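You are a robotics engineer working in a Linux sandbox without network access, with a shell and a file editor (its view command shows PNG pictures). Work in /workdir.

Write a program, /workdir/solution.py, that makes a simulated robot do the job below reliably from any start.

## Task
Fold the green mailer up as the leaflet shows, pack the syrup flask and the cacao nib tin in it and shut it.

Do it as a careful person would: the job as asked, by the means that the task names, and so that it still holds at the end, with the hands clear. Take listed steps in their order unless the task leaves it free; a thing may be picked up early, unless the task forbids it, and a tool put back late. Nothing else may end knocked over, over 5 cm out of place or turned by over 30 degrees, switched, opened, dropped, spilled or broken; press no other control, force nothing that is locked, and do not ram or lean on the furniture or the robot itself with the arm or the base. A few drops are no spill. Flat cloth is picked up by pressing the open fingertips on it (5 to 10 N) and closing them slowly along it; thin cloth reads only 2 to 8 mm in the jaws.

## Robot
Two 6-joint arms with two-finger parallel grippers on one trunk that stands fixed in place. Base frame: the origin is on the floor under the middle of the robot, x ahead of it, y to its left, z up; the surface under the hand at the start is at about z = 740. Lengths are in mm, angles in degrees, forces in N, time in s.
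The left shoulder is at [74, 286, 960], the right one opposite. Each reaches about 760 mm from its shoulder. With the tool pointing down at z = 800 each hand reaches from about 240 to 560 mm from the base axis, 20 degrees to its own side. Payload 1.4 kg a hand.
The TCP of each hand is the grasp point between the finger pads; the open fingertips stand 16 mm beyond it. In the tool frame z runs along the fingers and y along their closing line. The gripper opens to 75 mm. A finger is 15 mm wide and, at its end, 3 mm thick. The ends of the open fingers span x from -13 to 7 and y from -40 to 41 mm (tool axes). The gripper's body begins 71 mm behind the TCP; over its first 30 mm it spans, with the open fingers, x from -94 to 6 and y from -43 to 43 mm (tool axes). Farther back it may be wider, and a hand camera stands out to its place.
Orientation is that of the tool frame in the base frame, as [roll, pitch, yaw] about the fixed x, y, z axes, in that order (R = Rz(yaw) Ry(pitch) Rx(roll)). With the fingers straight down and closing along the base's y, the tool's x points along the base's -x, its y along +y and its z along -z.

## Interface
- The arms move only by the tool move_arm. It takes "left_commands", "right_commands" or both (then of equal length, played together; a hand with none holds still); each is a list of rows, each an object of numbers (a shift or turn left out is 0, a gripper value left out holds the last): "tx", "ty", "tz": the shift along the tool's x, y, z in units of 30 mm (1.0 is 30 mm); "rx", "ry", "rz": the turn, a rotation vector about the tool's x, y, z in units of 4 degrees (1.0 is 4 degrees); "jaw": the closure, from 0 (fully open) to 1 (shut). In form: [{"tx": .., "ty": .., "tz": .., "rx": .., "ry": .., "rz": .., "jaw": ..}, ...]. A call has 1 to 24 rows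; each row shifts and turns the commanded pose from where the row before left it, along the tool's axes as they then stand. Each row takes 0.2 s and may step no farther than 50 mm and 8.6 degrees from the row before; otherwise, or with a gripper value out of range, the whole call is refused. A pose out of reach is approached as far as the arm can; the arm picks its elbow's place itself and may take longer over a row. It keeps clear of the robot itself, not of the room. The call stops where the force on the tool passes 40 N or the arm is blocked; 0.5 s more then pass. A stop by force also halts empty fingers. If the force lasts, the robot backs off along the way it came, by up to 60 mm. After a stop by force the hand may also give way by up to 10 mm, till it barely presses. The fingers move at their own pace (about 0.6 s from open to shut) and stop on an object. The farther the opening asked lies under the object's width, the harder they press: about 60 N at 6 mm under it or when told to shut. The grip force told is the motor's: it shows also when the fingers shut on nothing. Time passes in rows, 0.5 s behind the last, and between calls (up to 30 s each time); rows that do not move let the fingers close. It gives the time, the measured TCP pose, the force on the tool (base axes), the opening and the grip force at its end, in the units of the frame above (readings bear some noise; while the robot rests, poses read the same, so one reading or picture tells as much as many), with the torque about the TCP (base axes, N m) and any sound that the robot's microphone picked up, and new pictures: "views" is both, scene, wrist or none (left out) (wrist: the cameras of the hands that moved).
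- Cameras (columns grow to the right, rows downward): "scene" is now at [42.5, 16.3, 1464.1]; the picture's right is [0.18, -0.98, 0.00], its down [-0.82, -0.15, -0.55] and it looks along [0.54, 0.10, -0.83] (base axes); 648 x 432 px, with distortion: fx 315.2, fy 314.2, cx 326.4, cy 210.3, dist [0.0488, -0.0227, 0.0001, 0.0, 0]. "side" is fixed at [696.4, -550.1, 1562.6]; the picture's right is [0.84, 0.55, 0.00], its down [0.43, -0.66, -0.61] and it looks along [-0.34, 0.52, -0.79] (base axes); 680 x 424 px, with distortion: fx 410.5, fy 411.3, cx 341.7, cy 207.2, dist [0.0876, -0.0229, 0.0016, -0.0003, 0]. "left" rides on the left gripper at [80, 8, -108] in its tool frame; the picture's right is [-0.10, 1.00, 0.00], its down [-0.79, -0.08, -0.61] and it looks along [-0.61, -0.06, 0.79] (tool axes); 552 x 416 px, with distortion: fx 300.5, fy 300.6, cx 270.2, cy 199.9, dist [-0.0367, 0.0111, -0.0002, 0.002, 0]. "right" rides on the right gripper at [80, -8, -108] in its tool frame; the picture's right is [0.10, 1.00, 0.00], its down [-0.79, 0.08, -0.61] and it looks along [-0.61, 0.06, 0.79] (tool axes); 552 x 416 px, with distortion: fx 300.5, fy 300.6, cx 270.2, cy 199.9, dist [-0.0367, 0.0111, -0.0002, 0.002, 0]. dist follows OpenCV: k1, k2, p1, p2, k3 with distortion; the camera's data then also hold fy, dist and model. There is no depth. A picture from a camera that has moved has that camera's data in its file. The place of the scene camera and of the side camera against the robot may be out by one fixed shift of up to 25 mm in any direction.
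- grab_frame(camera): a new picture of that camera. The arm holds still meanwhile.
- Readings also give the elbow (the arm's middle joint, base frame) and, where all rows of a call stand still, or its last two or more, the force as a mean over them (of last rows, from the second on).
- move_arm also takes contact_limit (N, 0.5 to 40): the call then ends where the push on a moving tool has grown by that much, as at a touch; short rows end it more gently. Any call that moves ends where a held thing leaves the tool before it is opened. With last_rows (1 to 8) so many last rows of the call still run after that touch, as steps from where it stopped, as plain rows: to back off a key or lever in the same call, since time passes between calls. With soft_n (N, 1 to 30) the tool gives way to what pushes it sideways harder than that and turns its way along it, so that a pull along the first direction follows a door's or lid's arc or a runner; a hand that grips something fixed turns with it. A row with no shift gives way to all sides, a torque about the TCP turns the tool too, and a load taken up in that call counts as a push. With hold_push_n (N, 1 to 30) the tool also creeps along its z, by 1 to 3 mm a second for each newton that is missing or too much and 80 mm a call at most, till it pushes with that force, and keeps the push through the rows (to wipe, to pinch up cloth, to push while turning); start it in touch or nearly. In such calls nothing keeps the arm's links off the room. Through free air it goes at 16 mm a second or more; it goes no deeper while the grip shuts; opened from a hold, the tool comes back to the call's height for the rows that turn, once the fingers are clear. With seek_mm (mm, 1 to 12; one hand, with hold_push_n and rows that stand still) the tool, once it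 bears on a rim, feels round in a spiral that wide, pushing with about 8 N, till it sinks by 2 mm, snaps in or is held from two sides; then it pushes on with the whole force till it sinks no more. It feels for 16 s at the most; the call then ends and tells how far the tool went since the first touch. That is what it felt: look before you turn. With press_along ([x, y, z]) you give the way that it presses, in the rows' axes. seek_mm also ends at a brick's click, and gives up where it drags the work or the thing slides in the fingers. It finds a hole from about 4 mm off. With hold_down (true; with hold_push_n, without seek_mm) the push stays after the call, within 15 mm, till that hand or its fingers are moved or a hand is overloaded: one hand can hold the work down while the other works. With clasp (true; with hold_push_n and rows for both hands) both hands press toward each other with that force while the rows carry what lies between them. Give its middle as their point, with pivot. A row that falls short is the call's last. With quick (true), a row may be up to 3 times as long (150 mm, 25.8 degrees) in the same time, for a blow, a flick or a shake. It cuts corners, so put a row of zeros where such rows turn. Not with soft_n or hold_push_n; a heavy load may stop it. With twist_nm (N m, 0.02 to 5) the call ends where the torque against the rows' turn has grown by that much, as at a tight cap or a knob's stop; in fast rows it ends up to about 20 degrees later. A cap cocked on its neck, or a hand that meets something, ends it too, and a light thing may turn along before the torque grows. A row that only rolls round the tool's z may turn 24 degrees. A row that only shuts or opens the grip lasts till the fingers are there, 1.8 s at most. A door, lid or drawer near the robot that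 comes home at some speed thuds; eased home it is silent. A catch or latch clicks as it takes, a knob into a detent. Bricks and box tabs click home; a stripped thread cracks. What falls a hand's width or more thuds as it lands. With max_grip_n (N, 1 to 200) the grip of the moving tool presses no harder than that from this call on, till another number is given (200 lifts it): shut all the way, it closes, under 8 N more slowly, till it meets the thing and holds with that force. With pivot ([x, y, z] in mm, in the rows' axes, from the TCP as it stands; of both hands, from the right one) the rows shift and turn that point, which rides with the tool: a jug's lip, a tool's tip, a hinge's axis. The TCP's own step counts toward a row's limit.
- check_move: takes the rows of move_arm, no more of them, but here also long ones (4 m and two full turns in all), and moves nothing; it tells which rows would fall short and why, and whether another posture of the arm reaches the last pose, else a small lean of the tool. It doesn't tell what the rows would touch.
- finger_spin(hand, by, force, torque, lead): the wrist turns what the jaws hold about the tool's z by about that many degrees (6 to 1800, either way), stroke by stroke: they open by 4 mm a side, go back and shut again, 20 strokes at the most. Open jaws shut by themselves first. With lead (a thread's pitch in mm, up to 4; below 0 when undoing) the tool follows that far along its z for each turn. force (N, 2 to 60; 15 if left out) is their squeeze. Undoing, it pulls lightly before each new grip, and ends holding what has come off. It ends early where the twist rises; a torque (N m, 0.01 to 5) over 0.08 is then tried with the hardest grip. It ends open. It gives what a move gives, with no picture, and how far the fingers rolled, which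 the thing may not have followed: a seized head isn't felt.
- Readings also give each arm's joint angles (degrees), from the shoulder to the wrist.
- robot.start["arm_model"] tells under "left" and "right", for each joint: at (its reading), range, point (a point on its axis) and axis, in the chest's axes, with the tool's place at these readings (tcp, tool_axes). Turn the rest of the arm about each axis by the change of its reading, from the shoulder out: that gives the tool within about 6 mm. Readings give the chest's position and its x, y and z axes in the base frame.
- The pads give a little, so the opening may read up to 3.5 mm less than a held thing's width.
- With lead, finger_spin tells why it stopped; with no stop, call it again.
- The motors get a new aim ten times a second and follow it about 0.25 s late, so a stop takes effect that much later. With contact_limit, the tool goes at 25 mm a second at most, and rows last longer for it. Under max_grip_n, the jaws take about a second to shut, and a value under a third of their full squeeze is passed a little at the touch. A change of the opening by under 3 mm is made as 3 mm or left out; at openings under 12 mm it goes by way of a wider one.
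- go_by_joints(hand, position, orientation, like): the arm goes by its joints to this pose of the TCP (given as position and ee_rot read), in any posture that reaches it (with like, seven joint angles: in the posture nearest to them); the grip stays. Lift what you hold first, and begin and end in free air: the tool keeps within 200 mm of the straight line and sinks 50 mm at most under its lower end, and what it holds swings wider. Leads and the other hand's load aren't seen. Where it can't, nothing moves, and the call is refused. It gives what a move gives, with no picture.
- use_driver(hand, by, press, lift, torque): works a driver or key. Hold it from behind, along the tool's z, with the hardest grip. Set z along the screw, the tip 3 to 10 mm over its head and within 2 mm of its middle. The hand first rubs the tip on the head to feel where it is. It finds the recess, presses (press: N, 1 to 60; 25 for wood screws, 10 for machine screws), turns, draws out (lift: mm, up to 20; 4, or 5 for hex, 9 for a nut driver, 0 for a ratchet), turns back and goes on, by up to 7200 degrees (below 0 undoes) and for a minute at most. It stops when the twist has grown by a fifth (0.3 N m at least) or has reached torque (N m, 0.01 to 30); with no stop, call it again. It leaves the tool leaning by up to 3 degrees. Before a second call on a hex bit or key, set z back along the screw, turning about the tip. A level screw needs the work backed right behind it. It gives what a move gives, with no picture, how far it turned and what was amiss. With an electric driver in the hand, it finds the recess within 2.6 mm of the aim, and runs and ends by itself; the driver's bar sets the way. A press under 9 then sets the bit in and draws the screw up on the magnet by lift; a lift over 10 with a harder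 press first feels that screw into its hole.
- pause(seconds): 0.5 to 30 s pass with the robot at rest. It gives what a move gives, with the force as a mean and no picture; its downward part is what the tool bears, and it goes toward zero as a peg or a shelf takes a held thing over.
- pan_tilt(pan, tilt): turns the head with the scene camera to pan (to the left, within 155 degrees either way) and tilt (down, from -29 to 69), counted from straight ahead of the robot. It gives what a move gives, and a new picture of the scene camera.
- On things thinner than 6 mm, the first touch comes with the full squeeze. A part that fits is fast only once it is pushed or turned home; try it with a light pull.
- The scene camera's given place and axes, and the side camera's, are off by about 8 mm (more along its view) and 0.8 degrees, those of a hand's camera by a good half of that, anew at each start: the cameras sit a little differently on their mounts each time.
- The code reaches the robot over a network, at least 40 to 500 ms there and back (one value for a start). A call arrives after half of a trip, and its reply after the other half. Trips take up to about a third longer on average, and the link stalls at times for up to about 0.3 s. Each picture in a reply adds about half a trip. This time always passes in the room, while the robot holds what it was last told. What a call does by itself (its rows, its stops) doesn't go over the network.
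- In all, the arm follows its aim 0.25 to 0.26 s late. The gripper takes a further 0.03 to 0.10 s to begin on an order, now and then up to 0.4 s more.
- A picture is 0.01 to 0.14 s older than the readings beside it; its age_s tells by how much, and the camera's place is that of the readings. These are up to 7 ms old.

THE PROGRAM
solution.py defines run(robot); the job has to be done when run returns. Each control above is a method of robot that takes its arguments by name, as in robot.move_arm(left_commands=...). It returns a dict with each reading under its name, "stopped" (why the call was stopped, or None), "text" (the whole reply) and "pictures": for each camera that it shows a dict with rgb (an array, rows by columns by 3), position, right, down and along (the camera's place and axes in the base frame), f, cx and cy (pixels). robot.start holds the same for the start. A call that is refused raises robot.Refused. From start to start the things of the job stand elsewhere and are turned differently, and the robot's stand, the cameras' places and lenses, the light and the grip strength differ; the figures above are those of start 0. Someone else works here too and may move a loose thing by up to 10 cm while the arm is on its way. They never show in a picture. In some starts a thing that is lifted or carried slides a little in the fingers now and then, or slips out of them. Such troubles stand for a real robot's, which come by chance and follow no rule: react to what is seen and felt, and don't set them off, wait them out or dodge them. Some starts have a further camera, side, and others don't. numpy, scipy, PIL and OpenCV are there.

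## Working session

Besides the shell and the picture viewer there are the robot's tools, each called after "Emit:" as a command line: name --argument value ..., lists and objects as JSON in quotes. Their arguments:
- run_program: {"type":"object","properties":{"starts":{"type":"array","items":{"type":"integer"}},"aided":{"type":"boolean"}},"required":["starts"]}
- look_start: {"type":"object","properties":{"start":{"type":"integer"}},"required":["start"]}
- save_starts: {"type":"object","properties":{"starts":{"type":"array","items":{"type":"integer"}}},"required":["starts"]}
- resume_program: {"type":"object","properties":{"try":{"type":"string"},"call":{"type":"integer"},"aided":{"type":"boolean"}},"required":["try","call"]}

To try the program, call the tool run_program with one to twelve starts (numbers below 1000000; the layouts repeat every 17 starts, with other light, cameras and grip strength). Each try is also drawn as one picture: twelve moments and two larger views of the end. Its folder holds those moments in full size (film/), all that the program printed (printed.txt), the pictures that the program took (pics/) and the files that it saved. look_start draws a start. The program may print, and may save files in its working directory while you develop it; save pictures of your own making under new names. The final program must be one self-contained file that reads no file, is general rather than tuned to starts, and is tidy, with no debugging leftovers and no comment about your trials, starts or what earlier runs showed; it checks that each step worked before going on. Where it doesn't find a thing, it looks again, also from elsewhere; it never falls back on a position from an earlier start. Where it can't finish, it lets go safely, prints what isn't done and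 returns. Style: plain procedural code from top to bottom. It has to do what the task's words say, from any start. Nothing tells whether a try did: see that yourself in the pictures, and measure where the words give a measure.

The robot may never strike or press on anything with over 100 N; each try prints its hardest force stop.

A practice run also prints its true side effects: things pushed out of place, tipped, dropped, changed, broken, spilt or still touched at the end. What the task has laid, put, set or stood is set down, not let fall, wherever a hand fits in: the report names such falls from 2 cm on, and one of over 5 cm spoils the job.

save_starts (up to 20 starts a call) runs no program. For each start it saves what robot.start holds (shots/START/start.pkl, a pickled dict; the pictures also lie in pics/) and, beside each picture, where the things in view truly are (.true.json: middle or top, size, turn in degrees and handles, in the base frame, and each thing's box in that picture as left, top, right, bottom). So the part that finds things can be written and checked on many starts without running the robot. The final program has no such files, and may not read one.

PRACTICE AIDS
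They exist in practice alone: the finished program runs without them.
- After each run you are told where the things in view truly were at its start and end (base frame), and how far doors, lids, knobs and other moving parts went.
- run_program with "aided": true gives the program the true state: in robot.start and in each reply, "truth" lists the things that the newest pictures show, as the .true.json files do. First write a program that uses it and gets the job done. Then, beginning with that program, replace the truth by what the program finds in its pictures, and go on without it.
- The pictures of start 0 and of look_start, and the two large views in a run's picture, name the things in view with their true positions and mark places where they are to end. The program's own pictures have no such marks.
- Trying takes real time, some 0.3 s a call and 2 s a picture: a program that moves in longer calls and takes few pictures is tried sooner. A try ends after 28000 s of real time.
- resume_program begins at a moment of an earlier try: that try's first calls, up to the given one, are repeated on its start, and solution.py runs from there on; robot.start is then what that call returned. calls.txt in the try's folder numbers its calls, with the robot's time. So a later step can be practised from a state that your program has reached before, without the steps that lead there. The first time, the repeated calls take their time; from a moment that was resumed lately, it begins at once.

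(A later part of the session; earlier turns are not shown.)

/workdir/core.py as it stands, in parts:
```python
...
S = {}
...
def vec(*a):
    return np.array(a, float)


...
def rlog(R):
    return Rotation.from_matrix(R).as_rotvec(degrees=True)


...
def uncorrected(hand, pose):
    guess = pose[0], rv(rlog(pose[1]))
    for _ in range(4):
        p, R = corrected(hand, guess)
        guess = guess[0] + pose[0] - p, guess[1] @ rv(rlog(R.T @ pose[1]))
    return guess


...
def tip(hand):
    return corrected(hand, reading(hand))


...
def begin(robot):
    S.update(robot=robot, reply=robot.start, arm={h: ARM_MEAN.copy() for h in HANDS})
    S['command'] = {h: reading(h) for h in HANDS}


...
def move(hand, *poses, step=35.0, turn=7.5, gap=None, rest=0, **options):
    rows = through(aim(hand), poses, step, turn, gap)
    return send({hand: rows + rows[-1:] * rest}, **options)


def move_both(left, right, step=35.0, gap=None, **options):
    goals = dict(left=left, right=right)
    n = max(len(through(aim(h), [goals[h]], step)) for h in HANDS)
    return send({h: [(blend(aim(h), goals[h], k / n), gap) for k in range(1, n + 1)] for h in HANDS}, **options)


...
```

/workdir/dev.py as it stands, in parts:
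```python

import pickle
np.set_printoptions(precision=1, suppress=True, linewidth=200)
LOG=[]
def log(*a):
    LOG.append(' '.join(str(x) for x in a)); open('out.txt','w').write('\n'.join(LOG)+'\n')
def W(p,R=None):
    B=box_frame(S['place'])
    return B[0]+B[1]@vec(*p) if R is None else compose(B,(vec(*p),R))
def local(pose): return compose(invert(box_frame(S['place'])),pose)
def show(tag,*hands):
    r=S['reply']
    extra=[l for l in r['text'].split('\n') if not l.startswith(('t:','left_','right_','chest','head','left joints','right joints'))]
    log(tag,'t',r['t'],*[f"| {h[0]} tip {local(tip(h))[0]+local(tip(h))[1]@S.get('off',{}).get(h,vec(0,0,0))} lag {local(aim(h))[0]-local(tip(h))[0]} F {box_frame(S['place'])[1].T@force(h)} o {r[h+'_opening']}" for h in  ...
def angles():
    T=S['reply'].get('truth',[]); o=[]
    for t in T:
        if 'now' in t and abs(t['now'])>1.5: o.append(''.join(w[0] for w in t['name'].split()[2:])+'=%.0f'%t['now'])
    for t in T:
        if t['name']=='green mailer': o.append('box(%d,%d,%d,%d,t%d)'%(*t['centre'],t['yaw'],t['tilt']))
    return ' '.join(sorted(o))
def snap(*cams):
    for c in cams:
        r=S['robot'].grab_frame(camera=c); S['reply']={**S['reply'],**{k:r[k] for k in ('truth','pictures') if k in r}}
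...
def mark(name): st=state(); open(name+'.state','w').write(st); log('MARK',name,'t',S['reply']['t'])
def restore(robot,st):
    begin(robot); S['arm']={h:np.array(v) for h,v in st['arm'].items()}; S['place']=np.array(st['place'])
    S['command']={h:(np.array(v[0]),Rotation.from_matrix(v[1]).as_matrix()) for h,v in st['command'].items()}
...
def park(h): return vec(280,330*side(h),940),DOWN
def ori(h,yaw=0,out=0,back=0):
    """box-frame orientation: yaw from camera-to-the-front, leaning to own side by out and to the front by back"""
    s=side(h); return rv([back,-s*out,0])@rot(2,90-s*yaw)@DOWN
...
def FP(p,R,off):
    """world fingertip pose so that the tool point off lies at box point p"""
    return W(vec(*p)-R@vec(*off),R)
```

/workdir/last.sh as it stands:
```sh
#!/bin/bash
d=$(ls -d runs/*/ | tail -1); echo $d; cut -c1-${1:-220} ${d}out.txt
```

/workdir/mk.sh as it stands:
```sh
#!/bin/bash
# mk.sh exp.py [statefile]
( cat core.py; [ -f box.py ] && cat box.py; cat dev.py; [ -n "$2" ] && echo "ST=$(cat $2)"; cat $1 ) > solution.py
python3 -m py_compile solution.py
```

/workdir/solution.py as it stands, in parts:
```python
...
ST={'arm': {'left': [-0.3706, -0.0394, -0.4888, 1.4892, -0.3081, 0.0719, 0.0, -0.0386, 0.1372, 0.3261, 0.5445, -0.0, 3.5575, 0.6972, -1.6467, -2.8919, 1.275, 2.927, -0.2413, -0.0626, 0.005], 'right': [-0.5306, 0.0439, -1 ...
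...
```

Emit:
resume_program --try "runs/008_start1" --call 16 --aided true

```text
start 1: the program ran to its end; ended at 115 s after 40 calls; force stops 0; side effects: kit box is still touched; picture: runs/014_start1/film.png
truly, at the start (base frame, mm): green mailer middle [377.0, 31.0, 741.0], turned -87.0 degrees; syrup flask middle [363.0, 335.0, 751.0], turned 62.0 degrees; green mailer inside top [381.0, 31.0, 743.0], turned -87.0 degrees; cacao nib tin middle [369.0, -333.0, 750.0], turned 85.0 degrees; green mailer left outer wall middle [370.0, 159.0, 741.0], turned to -0.0 degrees (shut 90.0, open 0.0); green mailer left wall top middle [368.0, 197.0, 741.0], turned to 0.0 degrees (shut 90.0, open 0.0); green mailer right front ear middle [294.0, -89.0, 741.0], turned to -0.0 degrees (shut 90.0, open 0.0); green mailer left inner wall middle [366.0, 234.0, 741.0], turned to 0.0 degrees (shut 90.0, open 0.0); green mailer right outer wall middle [384.0, -97.0, 741.0], turned to -0.0 degrees (shut 90.0, open 0.0); green mailer right wall top middle [386.0, -134.0, 741.0], turned to 0.0 degrees (shut 90.0, open 0.0); green mailer left front ear middle [281.0, 141.0, 741.0], turned to -0.0 degrees (shut 90.0, open 0.0); green mailer right inner wall middle [388.0, -172.0, 741.0], turned to 0.0 degrees (shut 90.0, open 0.0); green mailer left back ear middle [460.0, 151.0, 741.0], turned to 0.0 degrees (shut 90.0, open 0.0); green mailer front wall middle [287.0, 26.0, 741.0], turned to 0.0 degrees (shut 90.0, open 0.0); green mailer right back ear middle [473.0, -79.0, 741.0], turned to 0.0 degrees (shut 90.0, open 0.0); green mailer back wall middle [468.0, 36.0, 741.0], turned to -0.0 degrees (shut 90.0, open 0.0)
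truly, at the end (base frame, mm): green mailer middle [377.0, 31.0, 741.0], turned -87.0 degrees; syrup flask middle [363.0, 335.0, 751.0], turned 62.0 degrees; green mailer inside top [381.0, 31.0, 743.0], turned -87.0 degrees; cacao nib tin middle [369.0, -333.0, 750.0], turned 85.0 degrees; green mailer right inner wall middle [389.0, -172.0, 743.0], turned to 0.8 degrees (shut 90.0, open 0.0); green mailer right outer wall middle [385.0, -97.0, 742.0], turned to 0.0 degrees (shut 90.0, open 0.0); green mailer back wall middle [468.0, 36.0, 741.0], turned to -0.0 degrees (shut 90.0, open 0.0); green mailer right wall top middle [387.0, -135.0, 742.0], turned to 0.7 degrees (shut 90.0, open 0.0); green mailer front wall middle [287.0, 26.0, 742.0], turned to 0.0 degrees (shut 90.0, open 0.0); green mailer right back ear middle [473.0, -79.0, 741.0], turned to 0.0 degrees (shut 90.0, open 0.0); green mailer right front ear middle [294.0, -89.0, 742.0], turned to 0.0 degrees (shut 90.0, open 0.0); green mailer left outer wall middle [370.0, 159.0, 742.0], turned to 0.0 degrees (shut 90.0, open 0.0); green mailer left back ear middle [460.0, 151.0, 742.0], turned to 0.0 degrees (shut 90.0, open 0.0); green mailer lid middle [557.0, 41.0, 741.0], turned to -0.0 degrees (shut 90.0, open 0.0); green mailer left front ear middle [281.0, 141.0, 742.0], turned to 0.0 degrees (shut 90.0, open 0.0); green mailer right lid wing middle [563.0, -66.0, 741.0], turned to 0.0 degrees (shut 90.0, open 0.0)
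truly, parts that move: green mailer left outer wall turns from 90 (shut) to 0 (open) degrees: -0 at the start, -0 to -0 on the way, 0 at the end; green mailer left wall top turns from 90 (shut) to 0 (open) degrees: 0 at the start, 0 to 0 on the way, 0 at the end; green mailer right front ear turns from 90 (shut) to 0 (open) degrees: -0 at the start, -0 to -0 on the way, 0 at the end; green mailer left inner wall turns from 90 (shut) to 0 (open) degrees: 0 at the start, 0 to 0 on the way, 0 at the end; green mailer right outer wall turns from 90 (shut) to 0 (open) degrees: -0 at the start, -0 to 5.4 on the way, 0 at the end; green mailer right wall top turns from 90 (shut) to 0 (open) degrees: 0 at the start, 0 to 3.5 on the way, 0.7 at the end; green mailer left front ear turns from 90 (shut) to 0 (open) degrees: -0 at the start, -0 to -0 on the way, 0 at the end; green mailer right inner wall turns from 90 (shut) to 0 (open) degrees: 0 at the start, 0 to 3.2 on the way, 0.8 at the end
```

```bash
cd /workdir; ./last.sh
```

```text
runs/014_start1/
hold t 50.6 | l tip [50.8  2.7  6.3] lag [ -0.8  -2.7 -28.3] F [-5.  -2.  13.7] o 74.9 | box(377,31,741,-87,t0)
== pad5 [37.4 -0.  -3.3] (array([ 16.5,  41. , 102.3,  35.6,  85.1,  13.4]), np.float64(52.434449278353554))
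down t 54.6 | r tip [249.4   1.3   2. ] lag [-1.4 -1.4 -1.9] F [-0.2  0.2 -0.2] o 74.6 | box(377,31,741,-87,t0)
edge t 57.0 | r tip [235.   -0.    2.6] lag [-13.2  -0.1   0.9] F [ 3.2 -0.4  0.2] o 74.9 | box(377,31,741,-87,t0)
4 t 58.4 | r tip [234.9  -0.2   3.7] lag [-13.1   0.    3.7] F [ 4.  -0.4 -0.8] o 74.9 | box(377,31,741,-87,t0)
     row=0.5
8 t 59.8 | r tip [234.9  -0.3   6.1] lag [-13.1   0.2   5.5] F [ 3.2  0.7 -2.3] o 74.9 | box(377,31,741,-87,t0)
     row=1.0
12 t 61.2 | r tip [234.8   0.1   9.9] lag [-13.   -0.2   5.7] F [ 1.3  0.2 -0.5] o 74.9 | box(377,31,741,-87,t0) row=2
     riw=0.7 rwt=0.9 row=2.1
18 t 62.8 | r tip [226.2  -1.   15.1] lag [-4.4  0.9  5.5] F [ 0.1 -0.9 -1.4] o 74.6 | box(377,31,741,-87,t0)
     riw=0.8 rwt=1.0
26 t 64.6 | r tip [225.   -1.2  23.9] lag [-3.2  1.   4.3] F [ 0.1 -1.6  0.5] o 74.6 | box(377,31,741,-87,t0)
     riw=0.8 rwt=1.0
out t 66.4 | r tip [258.6   0.2  25.9] lag [ 1.4 -0.3  2.2] F [-1.  -1.1 -0.6] o 74.6 | box(377,31,741,-87,t0)
     riw=0.8 rwt=1.0
== pad15 [36.2 -0.  -9.7] (array([ 11.7,  39.6, 104.7,  33.5,  75.2,   8.9]), np.float64(54.5372848502211))
down t 69.4 | r tip [246.9   1.2   1.7] lag [ 1.1 -1.2 -1.6] F [ 0.9 -0.2 -0.4] o 74.6 | box(377,31,741,-87,t0)
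edge t 71.8 | r tip [234.9  -1.2   1.7] lag [-12.8   1.1   1.6] F [ 2.9 -0.4  0.2] o 74.9 | box(377,31,741,-87,t0)
4 t 73.2 | r tip [235.   -1.1   2.9] lag [-12.9   0.9   4.5] F [ 4.3 -0.4 -0.8] o 74.9 | box(377,31,741,-87,t0)
     riw=0.8 rwt=0.7 row=0.6
8 t 74.6 | r tip [235.2  -1.5   3.9] lag [-13.1   1.3   7.4] F [ 3.   0.4 -1.1] o 74.9 | box(377,31,741,-87,t0)
     riw=0.8 rwt=0.7 row=0.9
12 t 76.0 | r tip [234.9  -1.3   8.8] lag [-12.8   1.    6.6] F [ 1.9  0.1 -0.2] o 74.9 | box(377,31,741,-87,t0) row=3
     riw=0.8 rwt=1.1 row=2.6
18 t 77.6 | r tip [234.4  -1.6  14.4] lag [-12.2   1.4   7. ] F [ 2.9 -0.7  0.2] o 74.9 | box(377,31,741,-87,t0) riw=2 row=4 rwt=2
     riw=1.9 rwt=2.2 row=3.8
26 t 79.4 | r tip [233.8  -1.5  21.6] lag [-11.7   1.4   7.8] F [ 1.6  1.5 -2.1] o 74.9 | box(377,31,741,-87,t0) riw=3 row=5 rwt=4
     riw=3.2 rwt=3.5 row=5.4
out t 81.2 | r tip [258.    0.7  24.5] lag [ 2.  -0.8  3.2] F [-0.5  0.8 -0.6] o 74.6 | box(377,31,741,-87,t0)
     riw=0.7 rwt=0.5
== str5 [-5.   0.   0.4] (array([  3.7,  33.7, 118.3,  27.9,  85. ,  90.6]), np.float64(27.420171461337375))
down t 86.4 | r tip [246.9   1.2   1.5] lag [ 1.1 -1.2 -1.5] F [ 0.   0.3 -0.1] o 20.5 | box(377,31,741,-87,t0)
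edge t 88.9 | r tip [237.3   0.3   1. ] lag [-15.6  -0.2   0.2] F [ 6.3 -0.5  5.1] o 20.5 | box(377,31,741,-87,t0)
4 t 90.3 | r tip [237.5   0.1   1.6] lag [-15.9  -0.1   3.6] F [ 4.1 -0.4  0.4] o 20.5 | box(377,31,741,-87,t0)
     riw=0.6 rwt=0.5
8 t 91.7 | r tip [237.3  -0.1   2.2] lag [-15.7   0.2   7. ] F [ 4.4 -0.8 -0.7] o 20.5 | box(377,31,741,-87,t0)
     riw=0.6 rwt=0.5
12 t 93.0 | r tip [237.5   0.1   6.1] lag [-15.8  -0.1   7.1] F [ 5.2  1.4 -0.9] o 20.5 | box(377,31,741,-87,t0) row=2
     riw=0.6 rwt=0.5 row=1.8
18 t 94.6 | r tip [237.2  -0.1  11.8] lag [-15.5   0.1   7.4] F [ 3.1 -0.1 -0.5] o 20.5 | box(377,31,741,-87,t0) row=3 rwt=2
     riw=1.5 rwt=1.7 row=3.1
26 t 96.5 | r tip [236.4  -0.4  20.2] lag [-14.7   0.4   7. ] F [ 3.   0.8 -2.4] o 20.5 | box(377,31,741,-87,t0) riw=3 row=5 rwt=4
     riw=3.2 rwt=3.5 row=4.6
out t 98.3 | r tip [259.1  -2.4  23.6] lag [0.9 2.4 3.8] F [-0.5  0.6 -0.7] o 20.5 | box(377,31,741,-87,t0)
     riw=0.7 rwt=0.6
== closed25 [-1.8  0.   0.8] (array([  1.5,  42.7, 105.3,  32.8,  65. ,  -1.8]), np.float64(55.1754831645639))
down t 103.5 | r tip [249.3   0.9   2. ] lag [-1.3 -0.9 -2. ] F [0.3 0.9 1.4] o 0.0 | box(377,31,741,-87,t0)
edge t 105.9 | r tip [236.1   1.2   1.7] lag [-14.4  -1.2   0.3] F [4.5 1.  4.1] o 0.0 | box(377,31,741,-87,t0)
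4 t 107.3 | r tip [235.8   1.1   2.1] lag [-14.2  -1.1   3.8] F [4.5 0.3 1.1] o 0.0 | box(377,31,741,-87,t0)
     riw=0.7 rwt=0.6
8 t 108.7 | r tip [235.9   1.2   2.9] lag [-14.3  -1.1   7. ] F [ 4.   1.7 -0.5] o 0.0 | box(377,31,741,-87,t0)
     riw=0.7 rwt=0.6
12 t 110.1 | r tip [236.2   1.    5.9] lag [-14.6  -0.9   8. ] F [3.8 0.6 0.8] o 0.0 | box(377,31,741,-87,t0)
     riw=0.7 rwt=0.6 row=1.4
18 t 111.7 | r tip [235.8   0.6  12.7] lag [-14.2  -0.5   7.3] F [2.9 1.8 0.3] o 0.0 | box(377,31,741,-87,t0) row=3
     riw=1.2 rwt=1.5 row=3.3
26 t 113.5 | r tip [234.7   0.5  19.3] lag [-13.1  -0.5   8.6] F [ 4.2  0.4 -1.1] o 0.0 | box(377,31,741,-87,t0) riw=2 row=5 rwt=3
     riw=2.5 rwt=2.8 row=4.8
out t 115.3 | r tip [260.2  -1.8  25.6] lag [-0.2  1.8  2.5] F [-0.9 -1.  -0.3] o 0.0 | box(377,31,741,-87,t0)
     riw=0.8 rwt=0.7
```

```bash
cd /workdir
python3 - <<'EOF'
s=open('/workdir/dev.py').read()
s=s.replace("import pickle\n","import pickle,time\nT0=time.time()\n")
s=s.replace("log(tag,'t',r['t'],","log(tag,'t',r['t'],'w%d'%(time.time()-T0),")
open('/workdir/dev.py','w').write(s)
EOF
cat > e1.py <<'EOF'
def run(robot):
    restore(robot,ST); move_both(park('left'),park('right'),gap=75); snap('scene')
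    Rr=ori('right',0,20,0); S['off']={'right':vec(0,0,0)}
    Rr=ori('right',90,25,0)
    move('right',W((60,20,50),Rr),gap=50)
    move('right',W((60,20,-25),Rr),step=15); show('hold','right')
    h='left'; R=ori(h,90,15,20); off=vec(0,0,0); x=-30
    P=lambda r,a,z=0: W((x,-56.5-r*np.cos(np.radians(a)),z+r*np.sin(np.radians(a))),R)
    move(h,P(80,0,40),gap=0)
    move(h,P(80,0,0),step=10,rest=1); show('down',h)
    z0=local(tip(h))[0][2]
    move(h,P(80,0,z0),P(55,0,z0),step=4); show('edge',h)
    move(h,*[P(55,a,z0+4) for a in (0,5,10,15,20)],step=3); show('20',h)
    move(h,*[P(55,a,z0+4) for a in range(24,50,4)],step=5); show('48',h)
    move(h,P(90,35,4),step=10); show('off',h)
    move(h,P(85,0,10),P(50,0,12),P(40,45,5),step=8); show('45',h)
    for a in (70,90,110,130):
        move(h,P(45,a,3),step=8); show(str(a),h)
        move(h,P(45,a-50,3),step=12); show('  back',h)
    S['reply']=robot.pause(seconds=3); show('wait'); snap('side')
EOF
./mk.sh e1.py runs/008_start1/cal.state
```

```text
(no output)
```

Emit:
resume_program --try "runs/008_start1" --call 16 --aided true

```text
start 1: the program ran to its end; ended at 88 s after 21 calls; force stops 0; side effects: kit box is still touched; picture: runs/015_start1/film.png
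truly, at the start (base frame, mm): green mailer middle [377.0, 31.0, 741.0], turned -87.0 degrees; syrup flask middle [363.0, 335.0, 751.0], turned 62.0 degrees; green mailer inside top [381.0, 31.0, 743.0], turned -87.0 degrees; cacao nib tin middle [369.0, -333.0, 750.0], turned 85.0 degrees; green mailer left outer wall middle [370.0, 159.0, 741.0], turned to -0.0 degrees (shut 90.0, open 0.0); green mailer left wall top middle [368.0, 197.0, 741.0], turned to 0.0 degrees (shut 90.0, open 0.0); green mailer right front ear middle [294.0, -89.0, 741.0], turned to -0.0 degrees (shut 90.0, open 0.0); green mailer left inner wall middle [366.0, 234.0, 741.0], turned to 0.0 degrees (shut 90.0, open 0.0); green mailer right outer wall middle [384.0, -97.0, 741.0], turned to -0.0 degrees (shut 90.0, open 0.0); green mailer right wall top middle [386.0, -134.0, 741.0], turned to 0.0 degrees (shut 90.0, open 0.0); green mailer left front ear middle [281.0, 141.0, 741.0], turned to -0.0 degrees (shut 90.0, open 0.0); green mailer right inner wall middle [388.0, -172.0, 741.0], turned to 0.0 degrees (shut 90.0, open 0.0); green mailer left back ear middle [460.0, 151.0, 741.0], turned to 0.0 degrees (shut 90.0, open 0.0); green mailer front wall middle [287.0, 26.0, 741.0], turned to 0.0 degrees (shut 90.0, open 0.0); green mailer right back ear middle [473.0, -79.0, 741.0], turned to 0.0 degrees (shut 90.0, open 0.0); green mailer back wall middle [468.0, 36.0, 741.0], turned to -0.0 degrees (shut 90.0, open 0.0)
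truly, at the end (base frame, mm): green mailer middle [377.0, 32.0, 741.0], turned -87.0 degrees; syrup flask middle [363.0, 335.0, 751.0], turned 62.0 degrees; green mailer inside top [381.0, 32.0, 743.0], turned -87.0 degrees; cacao nib tin middle [369.0, -333.0, 750.0], turned 85.0 degrees; green mailer right outer wall middle [384.0, -96.0, 741.0], turned to 0.0 degrees (shut 90.0, open 0.0); green mailer front wall middle [287.0, 27.0, 742.0], turned to 0.0 degrees (shut 90.0, open 0.0); green mailer right back ear middle [473.0, -78.0, 742.0], turned to 0.0 degrees (shut 90.0, open 0.0); green mailer back wall middle [468.0, 37.0, 741.0], turned to 0.0 degrees (shut 90.0, open 0.0); green mailer left front ear middle [282.0, 142.0, 742.0], turned to 0.0 degrees (shut 90.0, open 0.0); green mailer right wall top middle [386.0, -134.0, 742.0], turned to -0.0 degrees (shut 90.0, open 0.0); green mailer right front ear middle [294.0, -88.0, 742.0], turned to 0.0 degrees (shut 90.0, open 0.0); green mailer left outer wall middle [370.0, 160.0, 741.0], turned to -0.0 degrees (shut 90.0, open 0.0); green mailer right inner wall middle [389.0, -171.0, 742.0], turned to -0.0 degrees (shut 90.0, open 0.0); green mailer left wall top middle [368.0, 197.0, 741.0], turned to 0.0 degrees (shut 90.0, open 0.0); green mailer right lid wing middle [563.0, -66.0, 742.0], turned to 0.0 degrees (shut 90.0, open 0.0); green mailer lid middle [558.0, 42.0, 741.0], turned to -0.0 degrees (shut 90.0, open 0.0)
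truly, parts that move: green mailer left outer wall turns from 90 (shut) to 0 (open) degrees: -0 at the start, -0 to -0 on the way, -0 at the end; green mailer left wall top turns from 90 (shut) to 0 (open) degrees: 0 at the start, 0 to 0 on the way, 0 at the end; green mailer right front ear turns from 90 (shut) to 0 (open) degrees: -0 at the start, -0 to -0 on the way, 0 at the end; green mailer left inner wall turns from 90 (shut) to 0 (open) degrees: 0 at the start, 0 to 0 on the way, 0 at the end; green mailer right outer wall turns from 90 (shut) to 0 (open) degrees: -0 at the start, -0 to -0 on the way, 0 at the end; green mailer right wall top turns from 90 (shut) to 0 (open) degrees: 0 at the start, 0 to 0 on the way, -0 at the end; green mailer left front ear turns from 90 (shut) to 0 (open) degrees: -0 at the start, -0 to -0 on the way, 0 at the end; green mailer right inner wall turns from 90 (shut) to 0 (open) degrees: 0 at the start, 0 to 0 on the way, -0 at the end
```

```bash
cd /workdir; ./last.sh
```

```text
runs/015_start1/
hold t 50.7 w28 | r tip [60.  22.5  3.8] lag [ -0.   -2.5 -28.8] F [ 4.4 -3.1 14.9] o 49.8 | box(377,31,741,-87,t0)
down t 56.2 w57 | l tip [ -38.5 -135.5   12.3] lag [0. 0. 0.] F [-0.6 -0.2  0.7] o 0.0 | box(377,31,741,-87,t0) hed as far as the arm can: row 8 (row 8: the arm would meet the robot's body; short by 6.0 mm and 1.0 degree
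edge t 59.0 w71 | l tip [ -38.2 -111.1   11.8] lag [ 8.2 -0.4  0.5] F [-0.3 -0.5  0.4] o 0.0 | box(377,31,741,-87,t0)
20 t 61.9 w86 | l tip [ -39.1 -107.5   32. ] lag [ 9.1 -0.7  3.1] F [-0.5 -0.4 -1.2] o 0.0 | box(377,31,741,-87,t0)
48 t 64.1 w97 | l tip [-40.1 -92.5  53.6] lag [10.1 -0.8  3.5] F [ 1.9  0.2 -0.6] o 0.0 | box(377,31,741,-87,t0)
off t 65.7 w106 | l tip [ -36.  -127.5   53. ] lag [ 6.  -2.7  2.6] F [ 0.8  0.2 -1.1] o 0.0 | box(377,31,741,-87,t0)
45 t 67.5 w115 | l tip [ -34.9 -136.8   20.9] lag [0. 0. 0.] F [-0.7  0.7  0.7] o 0.0 | box(377,31,741,-87,t0) hed as far as the arm can: row 5 (row 5: the arm would meet the robot's body; short by 4.0 mm and 0.0 degrees
70 t 70.1 w128 | l tip [-32.3 -71.9  43.6] lag [ 2.3 -0.   1.7] F [-0.5 -0.4 -0.7] o 0.0 | box(377,32,741,-87,t0)
  back t 71.7 w135 | l tip [-31.6 -98.2  18.4] lag [ 1.6 -0.6 -0. ] F [-0.7  0.9  1.1] o 0.0 | box(377,32,741,-87,t0)
90 t 74.0 w145 | l tip [-33.8 -57.9  45.1] lag [3.8 1.4 2.9] F [ 0.3 -0.5 -0.1] o 0.0 | box(377,32,741,-87,t0)
  back t 75.6 w152 | l tip [-33.6 -91.1  29.7] lag [3.6 0.1 2.2] F [-0.7  0.4  0.5] o 0.0 | box(377,32,741,-87,t0)
110 t 77.8 w163 | l tip [-32.5 -42.4  44.8] lag [2.5 1.3 0.5] F [-0.5 -0.5  0.3] o 0.0 | box(377,32,741,-87,t0)
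  back t 79.4 w170 | l tip [-33.3 -79.2  40. ] lag [3.3 0.2 2. ] F [ 0.4  0.7 -1.6] o 0.0 | box(377,32,741,-87,t0)
130 t 81.6 w180 | l tip [-33.3 -28.6  37.2] lag [3.3 1.1 0.3] F [-0.9 -1.  -0.3] o 0.0 | box(377,32,741,-87,t0)
  back t 83.2 w186 | l tip [-32.  -64.   45.6] lag [ 2.  -0.3  1.7] F [0.9 0.7 0. ] o 0.0 | box(377,32,741,-87,t0)
wait t 87.0 w202 | box(377,32,741,-87,t0)
```

```bash
cd /workdir && pip list 2>/dev/null | head -30; python3 - <<'EOF'
s=open('/workdir/dev.py').read()
s=s.replace("def restore(robot,st):\n    begin(robot);","""REC=[]
class Spy:
    def __init__(s,r): s.r=r; s.start=r.start
    def __getattr__(s,n):
        f=getattr(s.r,n)
        def g(**k):
            o=f(**k)
            REC.append((n,{a:b for a,b in k.items() if 'commands' not in a},dict(S['command']),{a:b for a,b in o.items() if a!='pictures'}))
            pickle.dump(REC,open('rec.pkl','wb'))
            return o
        return g
def restore(robot,st):
    begin(Spy(robot));""")
open('/workdir/dev.py','w').write(s)
EOF
cat > e1.py <<'EOF'
def rows_to(h,poses):
    rows,(p,R)=[],S['command'][h]
    for pose in poses:
        q,Q=uncorrected(h,pose)
        step=np.r_[R.T@(q-16*Q[:,2]-p+16*R[:,2])/30,rlog(R.T@Q)/4]
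        rows.append(dict(zip(('tx','ty','tz','rx','ry','rz'),step.tolist()))); p,R=q,Q
    return rows
def run(robot):
    restore(robot,ST); snap('scene')
    h='left'; R=ori(h,90,10,16); off=vec(0,37.5,0); x=-35
    if (R@off)[1]>0: off=-off
    S['off']={h:off}
    t=time.time(); r=robot.check_move(left_commands=rows_to(h,[FP((x,y,z),R,off) for y,z in[(-100,60),(-136,0),(-150,0),(-170,0),(-190,0),(-120,0)]])); log(time.time()-t,{k:v for k,v in r.items() if k!='truth'})
    Rr=ori('right',90,28,0)
    P=lambda r,a,z=0: FP((x,-56.5-r*np.cos(np.radians(a)),z+r*np.sin(np.radians(a))),R,off)
    move_both(P(78,0,50),W((70,20,50),Rr),gap=75)
    move('right',W((70,20,-25),Rr),step=15); show('hold','right')
    if not move(h,P(78,0,0),step=10,rest=1): show('fail',h); return
    show('down',h)
    z0=(local(tip(h))[0]+R@off)[2]
    move(h,P(78,0,z0),P(53,0,z0),step=5); show('edge',h)
    move(h,*[P(53,a,z0+4) for a in (0,5,10,15,20)],step=3); show('20',h)
    move(h,*[P(53,a,z0+4) for a in range(25,55,5)],step=6); show('50',h)
    move(h,P(85,40,4),step=10); show('off',h)
    if 'fw=' not in angles(): return
    move(h,P(82,0,6),P(50,0,6),P(42,45,3),step=8); show('45',h)
    R=ori(h,90,15,20); P=lambda r,a,z=0: W((x,-56.5-r*np.cos(np.radians(a)),z+r*np.sin(np.radians(a))),R); S['off']={}
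    move(h,FP((x,-110,100),R,off),P(100,50),gap=75,step=15); move(h,P(75,20),P(50,20),gap=0,step=10)
    for a in (70,90,110,130):
        move(h,P(48,a,3),step=8); show(str(a),h)
        move(h,P(48,a-55,3),step=15); show('  back',h)
    S['reply']=robot.pause(seconds=2); show('wait'); snap('side')
EOF
./mk.sh e1.py runs/008_start1/cal.state
```

```text
(no output)
```

Emit:
resume_program --try "runs/008_start1" --call 16 --aided true

```text
start 1: the program ran to its end; ended at 60 s after 9 calls; force stops 0; side effects: kit box is still touched; kit box back is still touched; picture: runs/016_start1/film.png
truly, at the start (base frame, mm): green mailer middle [377.0, 31.0, 741.0], turned -87.0 degrees; syrup flask middle [363.0, 335.0, 751.0], turned 62.0 degrees; green mailer inside top [381.0, 31.0, 743.0], turned -87.0 degrees; cacao nib tin middle [369.0, -333.0, 750.0], turned 85.0 degrees; green mailer left outer wall middle [370.0, 159.0, 741.0], turned to -0.0 degrees (shut 90.0, open 0.0); green mailer left wall top middle [368.0, 197.0, 741.0], turned to 0.0 degrees (shut 90.0, open 0.0); green mailer right front ear middle [294.0, -89.0, 741.0], turned to -0.0 degrees (shut 90.0, open 0.0); green mailer left inner wall middle [366.0, 234.0, 741.0], turned to 0.0 degrees (shut 90.0, open 0.0); green mailer right outer wall middle [384.0, -97.0, 741.0], turned to -0.0 degrees (shut 90.0, open 0.0); green mailer right wall top middle [386.0, -134.0, 741.0], turned to 0.0 degrees (shut 90.0, open 0.0); green mailer left front ear middle [281.0, 141.0, 741.0], turned to -0.0 degrees (shut 90.0, open 0.0); green mailer right inner wall middle [388.0, -172.0, 741.0], turned to 0.0 degrees (shut 90.0, open 0.0); green mailer left back ear middle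 [460.0, 151.0, 741.0], turned to 0.0 degrees (shut 90.0, open 0.0); green mailer front wall middle [287.0, 26.0, 741.0], turned to 0.0 degrees (shut 90.0, open 0.0); green mailer right back ear middle [473.0, -79.0, 741.0], turned to 0.0 degrees (shut 90.0, open 0.0); green mailer back wall middle [468.0, 36.0, 741.0], turned to -0.0 degrees (shut 90.0, open 0.0)
truly, at the end (base frame, mm): green mailer middle [379.0, 33.0, 741.0], turned -87.0 degrees; syrup flask middle [363.0, 335.0, 751.0], turned 62.0 degrees; green mailer inside top [383.0, 33.0, 743.0], turned -87.0 degrees; cacao nib tin middle [369.0, -333.0, 750.0], turned 85.0 degrees; green mailer right outer wall middle [385.0, -95.0, 741.0], turned to 0.0 degrees (shut 90.0, open 0.0); green mailer right back ear middle [474.0, -78.0, 742.0], turned to 0.0 degrees (shut 90.0, open 0.0); green mailer front wall middle [288.0, 28.0, 742.0], turned to 1.2 degrees (shut 90.0, open 0.0); green mailer right wall top middle [386.0, -133.0, 742.0], turned to -0.0 degrees (shut 90.0, open 0.0); green mailer back wall middle [470.0, 37.0, 741.0], turned to -0.0 degrees (shut 90.0, open 0.0); green mailer left front ear middle [284.0, 143.0, 742.0], turned to 0.0 degrees (shut 90.0, open 0.0); green mailer right front ear middle [295.0, -87.0, 742.0], turned to 0.0 degrees (shut 90.0, open 0.0); green mailer right inner wall middle [388.0, -170.0, 742.0], turned to -0.0 degrees (shut 90.0, open 0.0); green mailer left outer wall middle [373.0, 160.0, 742.0], turned to 0.0 degrees (shut 90.0, open 0.0); green mailer right lid wing middle [564.0, -67.0, 742.0], turned to 0.0 degrees (shut 90.0, open 0.0); green mailer lid middle [559.0, 41.0, 741.0], turned to 0.0 degrees (shut 90.0, open 0.0); green mailer left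 wall top middle [371.0, 198.0, 742.0], turned to -0.0 degrees (shut 90.0, open 0.0)
truly, parts that move: green mailer left outer wall turns from 90 (shut) to 0 (open) degrees: -0 at the start, -0 to -0 on the way, 0 at the end; green mailer left wall top turns from 90 (shut) to 0 (open) degrees: 0 at the start, 0 to 0 on the way, -0 at the end; green mailer right front ear turns from 90 (shut) to 0 (open) degrees: -0 at the start, -0 to -0 on the way, 0 at the end; green mailer left inner wall turns from 90 (shut) to 0 (open) degrees: 0 at the start, 0 to 0 on the way, 0 at the end; green mailer right outer wall turns from 90 (shut) to 0 (open) degrees: -0 at the start, -0 to -0 on the way, 0 at the end; green mailer right wall top turns from 90 (shut) to 0 (open) degrees: 0 at the start, 0 to 0 on the way, -0 at the end; green mailer left front ear turns from 90 (shut) to 0 (open) degrees: -0 at the start, -0 to -0 on the way, 0 at the end; green mailer right inner wall turns from 90 (shut) to 0 (open) degrees: 0 at the start, 0 to 0 on the way, -0 at the end
```

```bash
cd /workdir; ./last.sh 900
```

```text
runs/016_start1/
1.4755635261535645 {'stopped': None, 'text': "left hand would fall short: row 5 (row 5: the arm would meet the robot's body; short by 16.0 mm and 0.0 degrees; another posture of the arm reaches the last pose)", 'left hand would fall short': "row 5 (row 5: the arm would meet the robot's body; short by 16.0 mm and 0.0 degrees; another posture of the arm reaches the last pose)", 'pictures': {}}
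hold t 49.4 w29 | r tip [69.8 23.6  3.7] lag [  0.2  -3.6 -28.7] F [ 5.5 -4.  17.6] o 74.9 | box(377,32,741,-87,t0)
down t 51.4 w42 | l tip [ -33.3 -134.2    3.3] lag [-1.5 -0.3 -3.3] F [-1.4 -0.9  8.4] o 74.9 | box(377,32,741,-87,t0)
edge t 53.6 w58 | l tip [ -36.4 -123.     3.3] lag [ 1.3 13.1  1.6] F [-1.1 -3.9  4.3] o 74.9 | box(378,32,741,-87,t0)
20 t 56.5 w76 | l tip [ -36.4 -113.6   21.8] lag [1.2 7.  4.4] F [-1.3 -1.4 -0.1] o 74.9 | box(379,32,741,-87,t0)
50 t 58.5 w89 | l tip [-35.2 -93.1  45.1] lag [0.3 2.5 3.1] F [-0.1 -0.5 -0.7] o 74.9 | box(379,33,741,-87,t0)
off t 60.1 w98 | l tip [ -33.8 -120.3   56.9] lag [-1.1 -1.3  1.8] F [ 1.1  1.3 -1.4] o 74.9 | box(379,33,741,-87,t0)
```

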